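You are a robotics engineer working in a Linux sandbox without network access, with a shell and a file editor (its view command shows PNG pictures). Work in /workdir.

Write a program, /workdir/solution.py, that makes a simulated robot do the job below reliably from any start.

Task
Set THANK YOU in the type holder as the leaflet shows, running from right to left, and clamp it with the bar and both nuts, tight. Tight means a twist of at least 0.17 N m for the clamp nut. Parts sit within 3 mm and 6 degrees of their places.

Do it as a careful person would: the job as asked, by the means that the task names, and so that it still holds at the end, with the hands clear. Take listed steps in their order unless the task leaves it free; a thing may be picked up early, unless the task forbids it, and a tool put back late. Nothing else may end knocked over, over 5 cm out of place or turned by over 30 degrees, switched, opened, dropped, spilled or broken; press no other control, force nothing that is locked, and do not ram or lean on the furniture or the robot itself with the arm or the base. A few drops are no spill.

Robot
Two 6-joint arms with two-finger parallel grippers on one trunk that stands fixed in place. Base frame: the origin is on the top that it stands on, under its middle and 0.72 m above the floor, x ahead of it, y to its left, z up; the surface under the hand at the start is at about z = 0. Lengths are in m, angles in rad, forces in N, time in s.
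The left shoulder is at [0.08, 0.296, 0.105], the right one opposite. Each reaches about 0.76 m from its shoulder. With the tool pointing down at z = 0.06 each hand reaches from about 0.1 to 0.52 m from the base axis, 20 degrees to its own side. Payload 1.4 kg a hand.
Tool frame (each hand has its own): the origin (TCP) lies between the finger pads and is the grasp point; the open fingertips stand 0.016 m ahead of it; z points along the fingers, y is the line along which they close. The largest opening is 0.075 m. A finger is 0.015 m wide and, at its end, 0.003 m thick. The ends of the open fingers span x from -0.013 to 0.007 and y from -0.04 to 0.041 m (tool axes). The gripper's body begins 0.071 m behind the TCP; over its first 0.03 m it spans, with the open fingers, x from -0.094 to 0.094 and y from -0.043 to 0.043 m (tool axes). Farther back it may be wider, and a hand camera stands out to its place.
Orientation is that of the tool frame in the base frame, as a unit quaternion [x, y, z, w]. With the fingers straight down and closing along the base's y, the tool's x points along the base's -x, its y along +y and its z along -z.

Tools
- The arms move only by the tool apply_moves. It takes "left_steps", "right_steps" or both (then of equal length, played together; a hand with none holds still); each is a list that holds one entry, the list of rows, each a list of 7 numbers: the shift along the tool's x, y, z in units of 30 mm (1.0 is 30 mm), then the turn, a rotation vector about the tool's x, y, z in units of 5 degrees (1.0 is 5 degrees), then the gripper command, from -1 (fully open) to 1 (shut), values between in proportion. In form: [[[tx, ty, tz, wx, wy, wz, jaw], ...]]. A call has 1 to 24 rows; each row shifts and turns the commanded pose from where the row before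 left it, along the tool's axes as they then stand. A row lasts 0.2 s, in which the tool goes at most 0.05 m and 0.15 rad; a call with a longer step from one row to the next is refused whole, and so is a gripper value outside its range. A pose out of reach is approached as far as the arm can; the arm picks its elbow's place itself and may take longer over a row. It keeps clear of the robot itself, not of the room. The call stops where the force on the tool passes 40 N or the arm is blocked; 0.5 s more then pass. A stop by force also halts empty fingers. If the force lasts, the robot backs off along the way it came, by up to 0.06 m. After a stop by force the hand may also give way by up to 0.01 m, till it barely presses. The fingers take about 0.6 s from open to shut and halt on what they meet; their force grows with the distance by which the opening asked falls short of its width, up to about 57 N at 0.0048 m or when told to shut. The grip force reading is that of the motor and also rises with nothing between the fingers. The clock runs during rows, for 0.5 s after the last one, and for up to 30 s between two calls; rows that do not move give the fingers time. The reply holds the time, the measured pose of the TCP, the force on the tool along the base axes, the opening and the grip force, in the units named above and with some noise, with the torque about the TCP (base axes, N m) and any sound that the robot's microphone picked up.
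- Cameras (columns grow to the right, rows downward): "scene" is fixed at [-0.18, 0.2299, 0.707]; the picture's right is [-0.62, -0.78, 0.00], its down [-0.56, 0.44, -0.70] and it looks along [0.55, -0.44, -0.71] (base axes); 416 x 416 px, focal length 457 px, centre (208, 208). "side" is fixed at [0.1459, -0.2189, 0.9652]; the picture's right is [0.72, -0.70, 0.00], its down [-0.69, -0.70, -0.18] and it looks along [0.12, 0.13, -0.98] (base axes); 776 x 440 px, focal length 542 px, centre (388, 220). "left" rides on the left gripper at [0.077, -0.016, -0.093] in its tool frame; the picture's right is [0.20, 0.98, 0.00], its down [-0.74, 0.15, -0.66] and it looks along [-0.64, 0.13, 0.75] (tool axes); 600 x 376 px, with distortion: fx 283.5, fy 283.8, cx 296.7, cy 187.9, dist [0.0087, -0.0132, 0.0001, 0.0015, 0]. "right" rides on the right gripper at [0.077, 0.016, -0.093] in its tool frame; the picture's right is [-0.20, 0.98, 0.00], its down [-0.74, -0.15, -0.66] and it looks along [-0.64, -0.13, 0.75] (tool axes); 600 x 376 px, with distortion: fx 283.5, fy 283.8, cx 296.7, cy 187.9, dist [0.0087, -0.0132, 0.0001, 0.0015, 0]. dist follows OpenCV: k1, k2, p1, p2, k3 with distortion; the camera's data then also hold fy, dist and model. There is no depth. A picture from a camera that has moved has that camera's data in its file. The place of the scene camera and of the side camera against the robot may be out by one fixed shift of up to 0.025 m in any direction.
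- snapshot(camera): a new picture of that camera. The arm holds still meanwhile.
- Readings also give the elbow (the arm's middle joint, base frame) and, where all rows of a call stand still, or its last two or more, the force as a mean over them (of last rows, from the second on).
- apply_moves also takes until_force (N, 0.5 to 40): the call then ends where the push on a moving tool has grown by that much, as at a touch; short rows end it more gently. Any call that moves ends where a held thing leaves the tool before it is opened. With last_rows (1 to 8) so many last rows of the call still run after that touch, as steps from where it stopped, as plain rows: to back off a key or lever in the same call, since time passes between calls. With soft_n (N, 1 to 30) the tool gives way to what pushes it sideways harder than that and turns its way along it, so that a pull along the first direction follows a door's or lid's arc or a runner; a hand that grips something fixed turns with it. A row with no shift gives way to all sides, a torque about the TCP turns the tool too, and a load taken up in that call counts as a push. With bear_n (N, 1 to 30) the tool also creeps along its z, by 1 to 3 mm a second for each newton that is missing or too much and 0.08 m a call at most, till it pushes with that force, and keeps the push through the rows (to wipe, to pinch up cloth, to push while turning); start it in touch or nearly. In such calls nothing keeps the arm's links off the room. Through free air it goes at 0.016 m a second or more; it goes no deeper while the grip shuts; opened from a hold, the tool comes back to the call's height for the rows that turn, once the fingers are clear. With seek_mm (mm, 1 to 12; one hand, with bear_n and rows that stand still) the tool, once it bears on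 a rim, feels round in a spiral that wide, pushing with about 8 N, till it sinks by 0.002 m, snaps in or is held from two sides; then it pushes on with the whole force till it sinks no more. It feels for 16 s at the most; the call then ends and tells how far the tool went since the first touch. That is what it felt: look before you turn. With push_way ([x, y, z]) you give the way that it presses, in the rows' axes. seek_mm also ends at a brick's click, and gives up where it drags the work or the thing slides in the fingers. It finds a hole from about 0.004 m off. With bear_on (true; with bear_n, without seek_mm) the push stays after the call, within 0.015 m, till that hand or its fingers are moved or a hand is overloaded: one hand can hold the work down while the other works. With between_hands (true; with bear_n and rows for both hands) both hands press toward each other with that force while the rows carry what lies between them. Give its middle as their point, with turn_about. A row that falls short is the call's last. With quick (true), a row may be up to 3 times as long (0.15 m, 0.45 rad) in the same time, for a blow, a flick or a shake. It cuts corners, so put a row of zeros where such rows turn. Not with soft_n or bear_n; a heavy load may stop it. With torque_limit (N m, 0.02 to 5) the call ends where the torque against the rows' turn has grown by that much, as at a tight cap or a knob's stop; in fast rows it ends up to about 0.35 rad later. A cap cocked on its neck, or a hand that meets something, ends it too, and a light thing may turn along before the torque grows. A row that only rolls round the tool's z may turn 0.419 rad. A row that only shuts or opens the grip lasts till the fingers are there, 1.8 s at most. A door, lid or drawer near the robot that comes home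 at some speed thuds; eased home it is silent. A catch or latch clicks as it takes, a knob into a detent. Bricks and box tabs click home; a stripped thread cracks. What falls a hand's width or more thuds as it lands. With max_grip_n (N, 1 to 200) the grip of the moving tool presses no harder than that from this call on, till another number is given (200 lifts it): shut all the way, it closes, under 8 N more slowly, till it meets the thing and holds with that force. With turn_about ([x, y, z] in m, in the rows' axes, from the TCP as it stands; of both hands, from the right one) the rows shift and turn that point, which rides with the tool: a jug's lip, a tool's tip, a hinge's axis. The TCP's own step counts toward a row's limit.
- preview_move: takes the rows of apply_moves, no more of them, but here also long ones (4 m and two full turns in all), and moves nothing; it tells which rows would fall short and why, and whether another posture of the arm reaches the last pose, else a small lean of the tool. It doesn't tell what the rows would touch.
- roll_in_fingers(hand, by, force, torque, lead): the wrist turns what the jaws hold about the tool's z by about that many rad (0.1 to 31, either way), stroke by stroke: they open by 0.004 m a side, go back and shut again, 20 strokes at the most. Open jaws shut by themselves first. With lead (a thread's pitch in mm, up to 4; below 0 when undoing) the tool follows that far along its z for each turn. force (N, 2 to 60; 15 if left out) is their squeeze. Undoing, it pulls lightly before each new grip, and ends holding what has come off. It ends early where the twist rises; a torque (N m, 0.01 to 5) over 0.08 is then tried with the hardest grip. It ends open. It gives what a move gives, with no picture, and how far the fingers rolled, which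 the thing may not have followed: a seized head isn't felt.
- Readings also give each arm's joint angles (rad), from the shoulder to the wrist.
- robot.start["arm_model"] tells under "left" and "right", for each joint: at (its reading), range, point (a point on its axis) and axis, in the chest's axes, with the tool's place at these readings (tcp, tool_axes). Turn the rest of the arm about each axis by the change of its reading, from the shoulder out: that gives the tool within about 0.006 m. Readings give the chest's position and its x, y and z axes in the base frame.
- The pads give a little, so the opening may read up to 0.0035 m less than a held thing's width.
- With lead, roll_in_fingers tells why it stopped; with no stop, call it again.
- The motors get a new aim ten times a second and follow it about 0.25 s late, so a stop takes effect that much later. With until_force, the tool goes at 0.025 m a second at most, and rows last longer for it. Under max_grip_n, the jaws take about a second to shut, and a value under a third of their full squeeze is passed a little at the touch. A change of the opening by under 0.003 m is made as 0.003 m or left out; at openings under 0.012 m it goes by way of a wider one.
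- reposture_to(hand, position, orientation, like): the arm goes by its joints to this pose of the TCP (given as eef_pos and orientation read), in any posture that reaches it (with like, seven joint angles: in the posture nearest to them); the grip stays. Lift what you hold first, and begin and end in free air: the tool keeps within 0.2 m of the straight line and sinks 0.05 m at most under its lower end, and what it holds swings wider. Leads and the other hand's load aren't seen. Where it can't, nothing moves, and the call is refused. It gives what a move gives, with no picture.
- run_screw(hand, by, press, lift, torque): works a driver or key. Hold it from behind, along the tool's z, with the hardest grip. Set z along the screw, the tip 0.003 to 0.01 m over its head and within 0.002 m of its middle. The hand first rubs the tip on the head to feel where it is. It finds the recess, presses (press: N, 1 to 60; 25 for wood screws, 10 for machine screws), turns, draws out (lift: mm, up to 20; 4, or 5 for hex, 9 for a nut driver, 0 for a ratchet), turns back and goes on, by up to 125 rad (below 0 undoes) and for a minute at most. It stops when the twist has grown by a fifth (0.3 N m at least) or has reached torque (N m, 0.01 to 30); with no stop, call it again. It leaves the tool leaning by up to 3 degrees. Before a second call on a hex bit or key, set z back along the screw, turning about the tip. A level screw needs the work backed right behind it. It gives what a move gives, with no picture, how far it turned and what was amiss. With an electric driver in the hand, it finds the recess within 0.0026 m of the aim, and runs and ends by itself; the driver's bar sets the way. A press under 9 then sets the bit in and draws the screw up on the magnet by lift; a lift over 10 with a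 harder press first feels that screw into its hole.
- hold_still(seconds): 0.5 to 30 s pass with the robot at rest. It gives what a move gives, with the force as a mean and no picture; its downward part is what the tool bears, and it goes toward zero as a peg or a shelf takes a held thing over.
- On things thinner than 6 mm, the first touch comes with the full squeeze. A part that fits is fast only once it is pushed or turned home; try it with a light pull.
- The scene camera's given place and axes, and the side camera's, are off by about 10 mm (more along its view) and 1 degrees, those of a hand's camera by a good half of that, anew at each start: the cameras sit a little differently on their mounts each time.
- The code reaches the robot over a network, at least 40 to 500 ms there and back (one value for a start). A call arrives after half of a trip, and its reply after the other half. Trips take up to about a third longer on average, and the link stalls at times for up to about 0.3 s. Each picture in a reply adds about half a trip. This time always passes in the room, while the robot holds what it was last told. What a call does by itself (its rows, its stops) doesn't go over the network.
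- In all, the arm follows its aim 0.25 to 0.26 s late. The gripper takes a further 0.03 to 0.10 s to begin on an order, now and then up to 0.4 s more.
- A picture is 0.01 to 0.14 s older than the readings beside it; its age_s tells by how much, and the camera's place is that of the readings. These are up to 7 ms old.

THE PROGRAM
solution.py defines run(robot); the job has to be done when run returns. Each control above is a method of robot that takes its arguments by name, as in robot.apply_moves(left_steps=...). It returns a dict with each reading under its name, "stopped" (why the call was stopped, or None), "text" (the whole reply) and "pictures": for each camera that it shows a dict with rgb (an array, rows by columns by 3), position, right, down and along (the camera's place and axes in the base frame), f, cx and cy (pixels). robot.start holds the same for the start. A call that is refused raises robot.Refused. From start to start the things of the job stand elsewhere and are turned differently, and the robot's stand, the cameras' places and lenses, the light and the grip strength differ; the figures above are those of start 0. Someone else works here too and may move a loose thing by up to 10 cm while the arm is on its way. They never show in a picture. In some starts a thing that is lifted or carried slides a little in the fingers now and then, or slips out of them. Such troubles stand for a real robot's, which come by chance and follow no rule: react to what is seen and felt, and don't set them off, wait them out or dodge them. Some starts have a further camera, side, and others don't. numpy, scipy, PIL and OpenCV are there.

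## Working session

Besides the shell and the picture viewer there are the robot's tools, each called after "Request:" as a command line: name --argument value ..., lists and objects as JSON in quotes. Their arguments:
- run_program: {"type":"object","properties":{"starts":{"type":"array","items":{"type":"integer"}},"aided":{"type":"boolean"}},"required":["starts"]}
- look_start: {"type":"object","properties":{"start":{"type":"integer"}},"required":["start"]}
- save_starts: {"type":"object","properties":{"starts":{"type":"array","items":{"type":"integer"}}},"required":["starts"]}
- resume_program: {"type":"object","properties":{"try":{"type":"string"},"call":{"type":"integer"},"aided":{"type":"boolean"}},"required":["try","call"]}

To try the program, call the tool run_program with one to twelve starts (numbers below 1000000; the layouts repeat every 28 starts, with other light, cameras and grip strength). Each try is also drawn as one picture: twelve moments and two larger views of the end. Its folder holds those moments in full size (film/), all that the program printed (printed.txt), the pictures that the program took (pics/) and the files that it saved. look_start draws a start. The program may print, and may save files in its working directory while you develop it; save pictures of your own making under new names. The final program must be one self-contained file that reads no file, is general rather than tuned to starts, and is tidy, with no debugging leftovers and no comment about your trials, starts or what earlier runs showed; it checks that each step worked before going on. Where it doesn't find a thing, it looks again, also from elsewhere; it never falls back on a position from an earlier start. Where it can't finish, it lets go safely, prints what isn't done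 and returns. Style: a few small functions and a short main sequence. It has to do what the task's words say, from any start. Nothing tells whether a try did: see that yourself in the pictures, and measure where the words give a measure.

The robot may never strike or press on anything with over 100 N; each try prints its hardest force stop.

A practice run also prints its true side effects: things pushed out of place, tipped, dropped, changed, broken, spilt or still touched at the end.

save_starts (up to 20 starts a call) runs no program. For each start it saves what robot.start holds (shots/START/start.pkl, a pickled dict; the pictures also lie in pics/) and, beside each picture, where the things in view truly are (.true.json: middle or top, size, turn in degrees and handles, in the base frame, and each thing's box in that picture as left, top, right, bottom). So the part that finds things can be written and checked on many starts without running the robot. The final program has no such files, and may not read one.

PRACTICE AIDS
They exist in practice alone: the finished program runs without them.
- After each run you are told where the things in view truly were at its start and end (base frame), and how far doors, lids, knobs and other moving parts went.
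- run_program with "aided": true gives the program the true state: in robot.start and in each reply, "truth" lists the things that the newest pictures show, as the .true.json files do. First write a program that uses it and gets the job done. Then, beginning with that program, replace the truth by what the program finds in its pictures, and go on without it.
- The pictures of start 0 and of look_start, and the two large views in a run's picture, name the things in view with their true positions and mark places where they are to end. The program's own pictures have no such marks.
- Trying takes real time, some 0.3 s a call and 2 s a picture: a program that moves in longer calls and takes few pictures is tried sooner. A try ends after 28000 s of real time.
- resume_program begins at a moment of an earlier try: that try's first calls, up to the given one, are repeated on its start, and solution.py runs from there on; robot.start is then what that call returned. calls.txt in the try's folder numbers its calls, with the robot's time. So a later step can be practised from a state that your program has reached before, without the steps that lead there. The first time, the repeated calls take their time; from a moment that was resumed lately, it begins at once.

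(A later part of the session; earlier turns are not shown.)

```bash
cd /workdir; ls; wc -l src/*
```

```text
dev
pics
runs
shots
solution.py
src
start0
tmp
  161 src/a_geometry.py
  224 src/b_view.py
  283 src/c_arm.py
  159 src/d_motion.py
  330 src/e_parts.py
  153 src/f_grips.py
  153 src/g_bench.py
  185 src/h_hands.py
  206 src/i_job.py
 1854 total
```

```bash
cd /workdir; cat src/a_geometry.py src/b_view.py src/c_arm.py
```

```text
"""Set THANK YOU in the type holder and clamp it with the bar and both nuts.

All poses are 4x4 matrices in the holder's frame: the origin lies on the table under the
holder's middle, x runs to the right along the slot, y away from the robot, z up. The hand
camera is located against the mat and the holder in every picture, which also calibrates
the arm; parts are found by fitting their edges.
"""
import contextlib
import copy
import functools
import itertools

import cv2
import numpy as np
from scipy.linalg import hadamard
from scipy.spatial import ConvexHull
from scipy.spatial.transform import Rotation

MM = 0.001
DEG = np.pi / 180
EX, EY, EZ = np.eye(3)


class Failure(Exception):
    """The job can't be finished."""


class Trouble(Failure):
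    """A step did not work out, but may be tried again."""


# ---------------------------------------------------------------- poses and solids

def unit(v):
    return v / (np.linalg.norm(v, axis=-1, keepdims=True) + 1e-12)


def frame(turn=(0, 0, 0), place=(0, 0, 0)):
    """Poses from rotation vectors and positions."""
    turn, place = np.broadcast_arrays(np.asarray(turn, float), np.asarray(place, float))
    pose = np.zeros(turn.shape[:-1] + (4, 4))
    pose[..., :3, :3] = Rotation.from_rotvec(np.array(turn).reshape(-1, 3)).as_matrix().reshape(turn.shape + (3,))
    pose[..., :3, 3], pose[..., 3, 3] = place, 1
    return pose


def from_axes(x, z, place=(0, 0, 0)):
    """Poses with the given z axis and the x axis nearest to the given one."""
    x, z, place = np.broadcast_arrays(np.asarray(x, float), unit(np.asarray(z, float)), place)
    y = unit(np.cross(z, x))
    pose = frame(place=place)
    pose[..., :3, :3] = np.stack([np.cross(y, z), y, z], -1)
    return pose


def inv(pose):
    return np.linalg.inv(pose)


def carry(pose, points):
    return np.asarray(points) @ pose[..., :3, :3].swapaxes(-1, -2) + pose[..., None, :3, 3]


def gap(a, b):
    """Shift and rotation vector that lead from pose b to pose a."""
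    turn = a[..., :3, :3] @ b[..., :3, :3].swapaxes(-1, -2)
    turn = Rotation.from_matrix(turn.reshape(-1, 3, 3)).as_rotvec().reshape(turn.shape[:-1])
    return np.concatenate([a[..., :3, 3] - b[..., :3, 3], turn], -1)


def nudge(pose, step):
    """The inverse of gap: shift a pose and turn it about its own origin."""
    moved = frame(step[..., 3:]) @ pose
    moved[..., :3, 3] = pose[..., :3, 3] + step[..., :3]
    return moved


def shifted(pose, shift):
    return frame(place=shift) @ pose


def heading(angle):
    return np.stack([np.cos(angle), np.sin(angle), np.zeros_like(angle)], -1)


def grid(*axes):
    return np.stack(np.meshgrid(*axes, indexing='ij'), -1).reshape(-1, len(axes)).astype(float)


def outline(x, y, z):
    """The closed, counter-clockwise corner list of a level rectangle."""
    return np.array([[x[i], y[j], z] for i, j in ((0, 0), (1, 0), (1, 1), (0, 1), (0, 0))], float)


def along(lines, step):
    """Evenly spaced points and their directions on polylines, as an (n, 2, 3) array."""
    samples = []
    for line in lines:
        for a, b in itertools.pairwise(np.asarray(line, float)):
            n = max(1, round(np.linalg.norm(b - a) / step))
            samples += [(a + (b - a) * (k + .5) / n, unit(b - a)) for k in range(n)]
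    return np.array(samples)


class Solid:
    """A convex body."""

    def __init__(self, corners):
        self.corners = np.asarray(corners, float)
        planes = np.unique(ConvexHull(self.corners).equations.round(6) + 0., axis=0)
        self.normals, self.offsets = planes[:, :3], planes[:, 3]

    def moved(self, pose):
        return Solid(carry(pose, self.corners))

    def distance(self, points):
        """A lower bound of the distance, negative inside."""
        return (points @ self.normals.T + self.offsets).max(-1)

    def hides(self, points, eye, grow):
        """Whether the body, grown by a margin, stands between the points and the eye."""
        near = points @ self.normals.T + self.offsets - grow
        far = (eye @ self.normals.T + self.offsets - grow)[..., None, :]
        cross = near / np.where(near == far, 1e-12, near - far)
        return np.where(near > 0, np.where(far < near, cross, 2), 0).max(-1) < np.where(far > 0, np.where(near > 0, 0, cross), 1).min(-1)


def box(x, y, z):
    return Solid(grid(x, y, z))


# ---------------------------------------------------------------- the work place and the hand

MAT_X, MAT_Y, MAT_Z = (-.2692, .2694), (-.0797, .1692), .008
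HOLDER_X, HOLDER_Y, HOLDER_Z = (-.1221, .1221), (-.0381, .0381), .030
SLOT_X, SLOT_Y, SLOT_Z = (-.0739, .0739), (-.01435, .0092), .021
MAT, HOLDER, SLOT = box(MAT_X, MAT_Y, (0, MAT_Z)), box(HOLDER_X, HOLDER_Y, (MAT_Z, HOLDER_Z)), box(SLOT_X, SLOT_Y, (-1, 1))
MAT_EDGES = along([outline(MAT_X, MAT_Y, MAT_Z)], .005)
HOLDER_EDGES = along([outline(HOLDER_X, HOLDER_Y, HOLDER_Z)[::-1]], .003)
SLOT_EDGES = along([outline(SLOT_X, SLOT_Y, HOLDER_Z)], .002)
MAT_LINES = along([[(x, -.075, MAT_Z), (x, .165, MAT_Z)] for x in .0195 + .0254 * np.arange(-11, 10)] +
                  [[(-.265, y, MAT_Z), (.265, y, MAT_Z)] for y in .0075 + .0254 * np.arange(-3, 7)], .008)

OPEN = .075
TIP, FRONT = .016, .0065
FINGER_OUTER = MM * np.array([(6.5, 3.22, 15), (6.5, 5.18, 4), (6.5, 6.96, -6), (6.5, 9.59, -15),
                              (6.5, 15.85, -30), (6.5, 20.83, -42)])
FINGER_INNER = MM * np.array([(6.5, 0, 16), (-4.7, 0, 16), (-23.73, .47, -5), (-43.55, 1.55, -30)])
FINGER = [MM * np.array(part) for part in (
    [(6.5, 0, 16), (-4.7, 0, 16), (6.5, 3, 16), (-4.7, 3, 16), (6.5, 1, -10), (6.5, 7.7, -10), (-27.7, .7, -10), (-27.7, 7.7, -10)],
    [(6.5, 1, -10), (6.5, 7.7, -10), (-27.7, .7, -10), (-27.7, 7.7, -10), (6.5, 3, -48), (6.5, 24.5, -48), (-62, 3, -48), (-62, 24.5, -48)],
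    [(6.5, 3, -48), (6.5, 25.5, -48), (-94, 3, -52), (-94, 25.5, -52), (6.5, 3, -71), (6.5, 25.5, -71), (-94, 3, -71), (-94, 25.5, -71)])]
PALM = box((-.094, .016), (-.065, .065), (-.105, -.0635))


def both_fingers(points, width):
    return [points * [1, side, 1] + [0, side * width / 2, 0] for side in (1, -1)]


def hand_solids(width):
    return [Solid(corners) for part in FINGER for corners in both_fingers(part, width)] + [PALM]


# ---------------------------------------------------------------- pictures and edge fitting

LOCATED = .42


def blur(image, sigma):
    return cv2.GaussianBlur(image, (0, 0), sigma)


def slopes(image):
    return cv2.Sobel(image, -1, 1, 0, scale=1 / 8), cv2.Sobel(image, -1, 0, 1, scale=1 / 8)


def doubled(normal):
    """Directions with their angle doubled, so that opposite ones agree."""
    x, y = normal[..., 0], normal[..., 1]
    return np.stack([x * x - y * y, 2 * x * y], -1)


class View:
    """A picture with its camera's pose and the hand that stands in front of it."""

    def __init__(self, picture, width=OPEN):
        self.picture, self.rgb = picture, np.asarray(picture['rgb'])
        self.size = np.array(self.rgb.shape[1::-1])
        self.focal = np.array([picture['f'], picture.get('fy', picture['f'])])
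        self.centre = np.array([picture['cx'], picture['cy']]) - .5
        self.dist = np.array(picture.get('dist', np.zeros(5)), float)
        self.read = self.pose = from_axes(picture['right'], picture['along'], picture['position'])
        self.width, self.mount = width, None

    @property
    def eye(self):
        return self.pose[:3, 3]

    @property
    def tool(self):
        return self.pose @ inv(self.mount)

    def project(self, points):
        local = (points - self.eye) @ self.pose[:3, :3]
        flat = np.clip(local[..., :2] / np.maximum(local[..., 2:], 1e-3), -3, 3)
        x, y = flat[..., 0], flat[..., 1]
        r = np.minimum(x * x + y * y, 2.2)
        k1, k2, p1, p2, k3 = self.dist
        gain = 1 + r * (k1 + r * (k2 + r * k3))
        bent = [x * gain + 2 * p1 * x * y + p2 * (r + 2 * x * x), y * gain + p1 * (r + 2 * y * y) + 2 * p2 * x * y]
        return np.stack(bent, -1) * self.focal + self.centre

    def inside(self, pixels, border=3):
        return ((pixels > border) & (pixels < self.size - 1 - border)).all(-1)

    def sample(self, image, pixels):
        """Read an image of any scale at pixel positions."""
        at = ((pixels + .5) * (image.shape[1] / self.size[0]) - .5).astype(np.float32).reshape(-1, 2)
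        rows = np.resize(at, (len(at) // 1024 + 1, 1024, 2))
        values = cv2.remap(image, rows, None, cv2.INTER_LINEAR).reshape((-1,) + image.shape[2:])
        return values[:len(at)].reshape(pixels.shape[:-1] + image.shape[2:])

    @functools.lru_cache(maxsize=40)
    def field(self, name):
        return getattr(self, name)().astype(np.float32)

    def free(self):
        """1 where the room is seen, 0 on the hand and at the picture's border."""
        mask = np.ones(self.rgb.shape[:2], np.uint8)
        if self.mount is not None:
            for solid in hand_solids(self.width):
                pixels = self.project(carry(self.tool, solid.corners)).round().astype(np.int32)
                cv2.fillConvexPoly(mask, cv2.convexHull(pixels), 0)
        return cv2.erode(mask, np.ones((7, 7)), borderValue=0)

    def greenness(self):
        red, green, _ = cv2.split(blur(self.rgb.astype(np.float32), 1))
        return (green - red) / (green + red + 20)

    def borders(self):
        """The fall of the greenness: the outlines of the mat and of what lies on it."""
        return np.dstack(slopes(-self.field('greenness'))) * self.field('free')[..., None] / .025

    def lines(self):
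        """Thin bright lines, by strength and doubled direction."""
        gx, gy = slopes(np.log(blur(self.rgb.astype(np.float32).mean(2), .8) + 15))
        (xx, xy), (_, yy) = slopes(gx), slopes(gy)
        return np.dstack([yy - xx, -2 * xy]) / .008

    def edges(self):
        """Colour edges at twice the resolution, by strength and doubled direction."""
        image = cv2.resize(blur(self.rgb.astype(np.float32), .6), None, fx=2, fy=2, interpolation=cv2.INTER_CUBIC)
        gx, gy = slopes(image)
        field = blur(np.dstack([(gx * gx - gy * gy).sum(2), 2 * (gx * gy).sum(2)]), .8)
        field /= np.sqrt(np.linalg.norm(field, axis=2, keepdims=True)) + 1e-6
        return field / (.03 * cv2.resize(blur(self.rgb.astype(np.float32).mean(2), 5) + 40, None, fx=2, fy=2))[..., None]

    def rough(self):
        """Edges of capped strength, blurred for a search."""
        field = self.field('edges')
        return cv2.resize(blur(field / np.maximum(1, np.linalg.norm(field, axis=2, keepdims=True)), 2), tuple(self.size))

    def sees(self, points, solids=()):
        """Whether points are in the picture and hidden neither by the hand nor by the solids."""
        seen = self.inside(self.project(points))
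        for solid in solids:
            seen[seen] = ~solid.hides(points[seen], self.eye, -.2 * MM)
        if self.mount is not None:
            doubt = seen & (self.sample(self.field('free'), self.project(points)) < .5)
            local, hidden = carry(inv(self.tool), points[doubt]), False
            for solid in hand_solids(self.width):
                hidden = hidden | solid.hides(local, self.mount[:3, 3], .5 * MM)
            seen[doubt] = ~hidden
        return seen

    def normals(self, points, directions):
        """Pixels of edge points, the edges' normals there, and their length in pixels per metre."""
        pixels = self.project(points)
        run = (self.project(points + 1e-4 * directions) - pixels) / 1e-4
        return pixels, unit(run[..., ::-1] * [-1, 1]), np.linalg.norm(run, axis=-1)

    def hits(self, name, points, directions, reach):
        """Where a field peaks across model edges.

        Gives each point's pixels per metre of shift along the three axes, and the offsets and
        strengths of the peaks on its normal.
        """
        pixels, normal, _ = self.normals(points, directions)
        step = .5 if reach < 5 else 1
        offsets = np.arange(-reach - step, reach + 1.5 * step, step)
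        values = self.sample(self.field(name), pixels[..., None, :] + offsets[:, None] * normal[..., None, :])
        values = np.einsum('...sk,...k->...s', values, (normal if name == 'borders' else doubled(normal)).astype(np.float32))
        a, b, c = values[..., :-2], values[..., 1:-1], values[..., 2:]
        strength = np.where((b > a) & (b >= c) & (b > .2), np.minimum(b, 1 + .1 * b), 0)
        place = offsets[1:-1] + step * .5 * (a - c) / np.minimum(a - 2 * b + c, -1e-6)
        best = np.argsort(-strength, -1)[..., :3 if reach < 10 else 8]
        lever = [((self.project(points + 1e-5 * axis) - pixels) * normal).sum(-1) / 1e-5 for axis in np.eye(3)]
        return np.stack(lever, -1), np.take_along_axis(place, best, -1), np.take_along_axis(strength, best, -1)


def twist_rows(lever, points, pivot):
    """How edge points move across their edges as their body shifts, and turns about a pivot."""
    return np.concatenate([lever, np.cross(points - pivot, lever)], -1)


def settle(rows, places, strengths, sigmas, stiffness, pull, weights=1.):
    """The step that best lays edge points on their peaks, with ever narrower matching.

    Gives the step, the information matrix and each point's support, from 0 to about 1.
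    """
    step = np.zeros(rows.shape[:-2] + rows.shape[-1:])
    for sigma in sigmas:
        miss = places - rows @ step[..., None]
        share = strengths * np.exp(-.5 * (miss / sigma) ** 2)
        share *= np.asarray(weights)[..., None] / (share.sum(-1, keepdims=True) + .25) / sigma ** 2
        information = (rows.swapaxes(-1, -2) * share.sum(-1)[..., None, :]) @ rows + stiffness
        force = ((share * places).sum(-1)[..., None] * rows).sum(-2) + pull
        step = np.linalg.solve(information, force[..., None])[..., 0]
    miss = places - rows @ step[..., None]
    return step, information, (np.minimum(strengths, 1) * np.exp(-.5 * (miss / sigma) ** 2)).max(-1)


def landmarks(view, reach):
    """The mat's and the holder's edges in a view: rows for the camera's pose, and the peaks."""
    kinds = [('borders', MAT_EDGES), ('borders', HOLDER_EDGES)] if reach > 10 else [
        ('borders', MAT_EDGES), ('edges', HOLDER_EDGES), ('edges', SLOT_EDGES), ('lines', MAT_LINES)]
    found = []
    for name, model in kinds:
        points, directions = model[view.sees(model[:, 0], [HOLDER])].swapaxes(0, 1)
        lever, places, strengths = view.hits(name, points, directions, reach)
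        found.append((-twist_rows(lever, points, view.eye), places, strengths))
    return [np.concatenate(column) for column in zip(*found)]


def align(view, expected, stiffness, reaches):
    """Fit a view's pose to the landmarks. Gives the share of them that was found, and the information matrix."""
    view.pose = expected
    for reach in reaches:
        step, information, support = settle(*landmarks(view, reach), np.geomspace(reach / 2, max(.6, reach / 10), 5),
                                            stiffness, stiffness @ gap(expected, view.pose), .1)
< truncated lines 341-388 >
...------------------------------------------ the arm

BAND = DEG * np.array([.35, 1.1, .8, .78, .78, .65])
PLAY = DEG * np.array([.16, .05, .03, .09, .14, .06])
LEADS, JERK = np.outer([-1, 1], BAND + PLAY), .2 * DEG
SOME_JOINTS = grid(*[(0, 1)] * 6)[1:]
SPREAD = np.ravel([[.025, .025, .008, .015, .015, .03],  # the base's pose
                   [.02, .02, .02, .06, .06, .06],  # the joints' offsets
                   [.0008] * 6,  # their play
                   [.001, .001, .001, .003, .003, .003],  # the hand's pose on the wrist
                   [.012, .012, .006, .012, .012, .012],  # the drift of the outstretched arm
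                   [.0012] * 6])  # the joints' passing errors
NO_DRIFT = np.zeros(6)
KNUCKLES = MM * np.array([(80, 21, -106, 56), (61, 15, -123, 59), (-12, 27, -55, 70), (-12, -27, -55, 70),
                          (-77, 29, -66, 62), (-77, -29, -66, 62)])  # points of the hand and the room that they need


def strayed(joints, drift):
    """How the arm departs from its model as the elbow straightens."""
    step = drift / (1 + (joints[..., 2:3] / .65) ** 4)
    return frame(step[..., 3:], step[..., :3])


class Chain:
    """The nominal kinematics of an arm in the robot's frame."""

    def __init__(self, start, side):
        model, chest = start['arm_model'][side], np.array(start['chest position'])
        self.rest, self.limits, points, axes = (np.delete(np.array(model[key], float), 2, 0)
                                                for key in ('at', 'range', 'point', 'axis'))
        self.points, self.axes = points + chest, unit(axes)
        self.home = from_axes(model['tool_axes'][0], model['tool_axes'][2], model['tcp'] + chest)

    def links(self, joints):
        turns = frame(self.axes * (joints - self.rest)[..., None]) @ frame(place=-self.points)
        turns[..., :3, 3] += self.points
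        return np.stack(list(itertools.accumulate(np.moveaxis(turns, -3, 0), np.matmul)), -3)

    def forward(self, joints):
        return self.links(joints)[..., -1, :, :] @ self.home

    def room(self, joints):
        """How far the joints stay from their limits, and the hand from the upper arm, a centimetre counting as 0.1 rad."""
        links = self.links(joints)
        points = carry(inv(links[..., 1, :, :]) @ links[..., -1, :, :] @ self.home, KNUCKLES[:, :3]) - self.points[1]
        bone = unit(self.points[2] - self.points[1])
        clearance = np.linalg.norm(points - np.maximum(0, points @ bone)[..., None] * bone, axis=-1) - KNUCKLES[:, 3]
        return np.concatenate([joints - self.limits[:, 0] - [0, 0, .25, 0, .3, 0], self.limits[:, 1] - joints, 10 * clearance], -1).min(-1)

    def inverse(self, goals, seed=None, drift=NO_DRIFT):
        """The joint angles that come nearest to tool poses."""
        if seed is None:
            out = goals[..., :3, 3] - .19 * goals[..., :3, 2] - .044 * goals[..., :3, 0] - self.points[0]
            seed = [0, .2, 1.5, 1.2, 1.57, 0] + np.arctan2(out[..., 1:2], out[..., :1]) * self.axes[0, 2] * np.eye(6)[0]
            near = inv(self.forward(seed)) @ goals
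            seed[..., 5] = np.arctan2(near[..., 1, 0], near[..., 0, 0]) * np.sign(self.axes[5] @ self.home[:3, 2])
        joints = np.broadcast_to(seed, goals.shape[:-2] + (6,))
        for _ in range(14):
            links = self.links(joints)
            pose = links[..., -1, :, :] @ self.home
            miss = gap(goals, strayed(joints, drift) @ pose)
            if np.abs(miss).max(initial=0) < 1e-6:
                break
            axes = (links[..., :3, :3] @ self.axes[..., None])[..., 0]
            slope = twist_rows(axes, carry(links, self.points[:, None])[..., 0, :], pose[..., None, :3, 3])[..., [3, 4, 5, 0, 1, 2]]
            step = np.linalg.solve(slope @ slope.swapaxes(-1, -2) + 1e-5 * np.eye(6), slope @ miss[..., None])[..., 0]
            joints = joints + step * .5 / np.maximum(.5, np.abs(step).max(-1, keepdims=True))
        return joints


class Arm:
    """An arm with its camera, calibrated in the holder's frame as it goes."""

    def __init__(self, robot, side, holder):
        self.robot, self.side, self.chain = robot, side, Chain(robot.start, side)
        self.base, self.state, self.doubt = inv(holder), 0 * SPREAD, np.diag(SPREAD ** 2)
        self.nominal = self.mount = inv(self.chain.home) @ View(robot.start['pictures'][side]).read
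        self.reply, self.joints, self.lag = robot.start, self.chain.rest, np.zeros(6)
        self.aim, self.seen, self.opening, self.adrift = self.chain.rest, self.chain.rest, OPEN, True
        self.leads, self.walls = LEADS, []

    def reading(self, name):
        return np.array(self.reply[f'{self.side}_{name}'])

    @property
    def width(self):
        return float(self.reading('gripper_width'))

    def ends(self, state):
        return nudge(self.base, state[..., :6]), frame(state[..., 21:24], state[..., 18:21])

    def bend(self, state, lag):
        """The links' angles less the motors'."""
        return state[..., 6:12] + state[..., 30:] - lag * (PLAY + state[..., 12:18])

    def tool_at(self, joints, lag=0, state=None):
        state = self.state if state is None else state
        (base, flange), angles = self.ends(state), joints + self.bend(state, lag)
        return base @ strayed(angles, state[..., 24:30]) @ self.chain.forward(angles) @ flange

    @property
    def tool(self):
        return self.tool_at(self.joints, self.lag)

    def solve(self, tools, seed=None):
        """Motor angles for true tool poses, and their room to the limits (negative: no solution)."""
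        base, flange = self.ends(self.state)
        joints = self.chain.inverse(inv(base) @ tools @ inv(flange), seed, self.state[24:30]) - self.bend(self.state, 0)
        miss = np.abs(gap(self.tool_at(joints), tools)).max(-1)
        return joints, np.where(miss < 1e-4, self.chain.room(joints), -1)

    def track(self, joints):
        self.lag = np.clip(self.lag + (joints - self.joints) / PLAY, -1, 1)
        self.joints = joints

    def call(self, name, **arguments):
        try:
            self.reply = getattr(self.robot, name)(**arguments)
        except self.robot.Refused as refusal:
            raise Trouble(f'a move is refused ({refusal})') from None
        self.track(np.delete(self.reading('joint angles'), 2))

    def rows(self, aims):
        """The rows of a move that takes the motors' aims through the given angles."""
        poses = self.chain.forward(np.vstack([self.aim, aims]))
        rows = gap(inv(poses[:-1]) @ poses[1:], np.eye(4)) / np.repeat([.03, 5 * DEG], 3)
        return np.c_[rows, np.full(len(rows), 1 - 2 * self.opening / OPEN)]

    def between(self, aims, pace=1.):
        """Joint angles a row apart, on straight lines through the given ones."""
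        steps = []
        for a, b in itertools.pairwise([self.aim, *aims]):
            probe = self.chain.forward(np.linspace(a, b, 17))
            speed = np.linalg.norm(gap(probe[1:], probe[:-1]).reshape(16, 2, 3), axis=2) / [.045, .14]
            steps += list(np.linspace(a, b, int(16 * speed.max() / pace) + 2)[1:])
        return steps

    def allows(self, goals, then=()):
        """Whether the arm can go through the postures, and then to some near ones, without meeting the robot."""
        self.anchor()
        steps = self.between(goals)
        rows = self.rows([part[-1] for part in np.array_split(steps, min(24 - len(then), len(steps)))] + list(then))
        with contextlib.suppress(self.robot.Refused):
            return 'every row is in reach' in self.robot.preview_move(**{f'{self.side}_steps': [rows.tolist()]})['text']
        return False

    def play(self, aims, pace=1., **options):
        """Send the motors' aims through the given angles and let the arm settle."""
        rows = self.rows(self.between(aims, pace) + 3 * [aims[-1]])
        for part in np.array_split(rows, -(-len(rows) // 24)):
            self.call('apply_moves', **{f'{self.side}_steps': [part.tolist()]}, **options)
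            cut = self.reply['stopped'] or next((key for key in self.reply if 'out of reach' in key), None)
            if cut:
                self.aim, self.adrift = self.joints, True
                raise Trouble(cut)
        self.aim = aims[-1]

    def grip(self, opening, force=200):
        """Work the fingers. The arm may relax meanwhile, so its commanded pose is not known afterwards."""
        self.anchor()
        self.opening = opening
        with contextlib.suppress(Trouble):
            self.play([self.aim], max_grip_n=force)
        self.aim, self.adrift = self.joints, True

    def jump(self, joints):
        """Go to a posture by the joints, if that can be done."""
        pose = self.chain.forward(joints)
        with contextlib.suppress(Trouble):
            self.call('reposture_to', hand=self.side, position=pose[:3, 3].tolist(), like=np.insert(joints, 2, 0).tolist(),
                      orientation=Rotation.from_matrix(pose[:3, :3]).as_quat().tolist())
            self.aim, self.adrift = joints, False

    def anchor(self):
        """After a call was cut short, make the commanded pose known again."""
        if self.adrift:
            self.jump(self.joints)

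    @property
    def posture(self):
        """The joint angles, less the play that the last move has taken up."""
        return self.joints + self.bend(self.state, self.lag) - self.bend(self.state, 0)

    def swing(self, *goals, free=True, **options):
        """Move through postures, leading each motor by its friction; moves in free air tell how much that is."""
        self.anchor()
        aims, lead = [], self.aim - self.posture
        for a, b in itertools.pairwise([self.posture, *goals]):
            ways = np.array([a - b, b - a]) > .05 * DEG
            lead, before = np.select(ways, self.leads, lead), lead
            aims += [a + lead, b + lead][int(np.all(lead == before)):]
        self.play(aims, **options)
        if free:
            lesson = (.25 * ways + .2 * ways.any(0)) * np.clip(b - self.posture, -.8 * DEG, .8 * DEG)
            self.leads = np.clip(LEADS + .98 * (self.leads - LEADS) + lesson, LEADS - 1.3 * DEG, LEADS + 1.3 * DEG)

    def postures(self, tools):
        joints, room = self.solve(np.asarray(tools), self.joints)
        if np.any(room < 0):
            raise Trouble('a pose is out of reach')
        return joints

    def follow(self, *tools):
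        """Go gently through tool poses at which the hand may touch something."""
        self.swing(*self.postures(tools), free=False, pace=.3)

    def slopes(self, posture):
        """How the tool moves with each joint."""
        return gap(self.tool_at(posture + 1e-5 * np.eye(6)), self.tool_at(posture)) / 1e-5

    def reach(self, tool, leeway, patience=3):
        """Bring the tool near a pose in free air. The joints jerk, so as few as possible do the correcting."""
        self.swing(self.postures(tool))
        for tries in range(patience + 8):
            print('  miss', gap(self.tool, tool) * np.repeat([1000, 57.3], 3))  #DEV
            miss = gap(tool, self.tool) / leeway
            if np.linalg.norm(miss) < 1 + .3 * max(0, tries - patience):
                break
            slopes = self.slopes(self.posture) / leeway * SOME_JOINTS[..., None]
            steps = np.linalg.solve(slopes @ slopes.swapaxes(1, 2) + np.eye(6) / (3 * DEG) ** 2, slopes @ miss[:, None])
            left = ((miss - (steps * slopes).sum(1)) ** 2).sum(1) + ((slopes * JERK) ** 2).sum((1, 2))
            self.swing(self.posture + steps[left.argmin(), :, 0])

    def snapshot(self):
        view = View(self.robot.snapshot(camera=self.side)['pictures'][self.side], self.width)
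        self.track(self.chain.inverse(view.read @ inv(self.nominal), self.joints))
        view.joints, view.lag, view.mount = self.joints, self.lag, self.mount
        return view

    def predict(self, view):
        """Set a view's pose from the calibration; gives that pose's slope by the calibration's terms."""
        poses = self.tool_at(view.joints, view.lag, self.state + 1e-6 * np.eye(37, 36, -1)) @ self.mount
        view.pose, view.mount = poses[0], self.mount
        return gap(poses[1:], poses[0]).T / 1e-6

    def locate(self, view):
        """Fit a view to the mat and the holder, and learn from it if enough of their edges are found."""
        keep = np.r_[np.ones(30), np.full(6, np.exp(-np.abs(view.joints - self.seen).max() / .3 - .1))]
        self.state, self.seen = self.state * keep, view.joints
        self.doubt = self.doubt * np.outer(keep, keep) + np.diag((1 - keep ** 2) * SPREAD ** 2)
        slope = self.predict(view)
        stiffness = inv(slope @ self.doubt @ slope.T + np.diag(np.repeat([.1 * MM, .0003], 3) ** 2))
        expected, fits = view.pose, []
        for reaches, trust in (((6, 2.5), 1), ((20, 11, 6, 2.5), .1), ((50, 35, 20, 11, 6, 2.5), .005)):
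            support, information = align(view, expected, trust * stiffness, reaches)
            fits.append((support - .04 * len(fits), view.pose, information + (1 - trust) * stiffness))
            if support > .56:
                break
        view.support, view.pose, information = max(fits, key=lambda fit: fit[0])
        if view.support < LOCATED:
            view.pose = expected
            return view
        view.note = 1 - np.argmax([fit[0] for fit in fits]), gap(view.pose, expected)  #DEV
        gain = self.doubt @ slope.T @ stiffness
        self.state = self.state + gain @ gap(view.pose, expected)
        self.doubt = self.doubt - gain @ (inv(stiffness) - inv(information)) @ gain.T
        return view

    def anneal(self, views, state):
        """Fit the calibration to some views, from a first guess. Gives the share of edges found, and the result."""
        stiffness, self.state = np.diag(SPREAD ** -2), state
        for reach in (90, 70, 50, 35, 25, 16, 11, 8, 5, 4):
            found = []
            for view in views:
                slope = self.predict(view)
                rows, places, strengths = landmarks(view, reach)
                found.append((rows @ slope, places, strengths))
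            step, _, support = settle(*map(np.concatenate, zip(*found)), np.geomspace(reach / 2, reach / 4, 4), stiffness,
                                      -stiffness @ self.state, .1)
            self.state = self.state + step
        return support.mean(), self.state

    def calibrate(self, views):
        """Find the camera's mount, the arm's base and the joints' offsets from a few views of the mat."""
        self.mount = find_mount(views, self.nominal)
        guesses = np.vstack([0 * SPREAD, *[side * np.diag(SPREAD)[[0, 1, 9]] for side in (1, -1)]])
        fits = [self.anneal(views, guess) for guess in guesses]
        print(np.array([fit[0] for fit in fits]))  #DEV
        self.state = max(fits, key=lambda fit: fit[0])[1]
        if np.median([self.locate(view).support for view in views]) < LOCATED:
            raise Trouble('the mat is not recognised')
```

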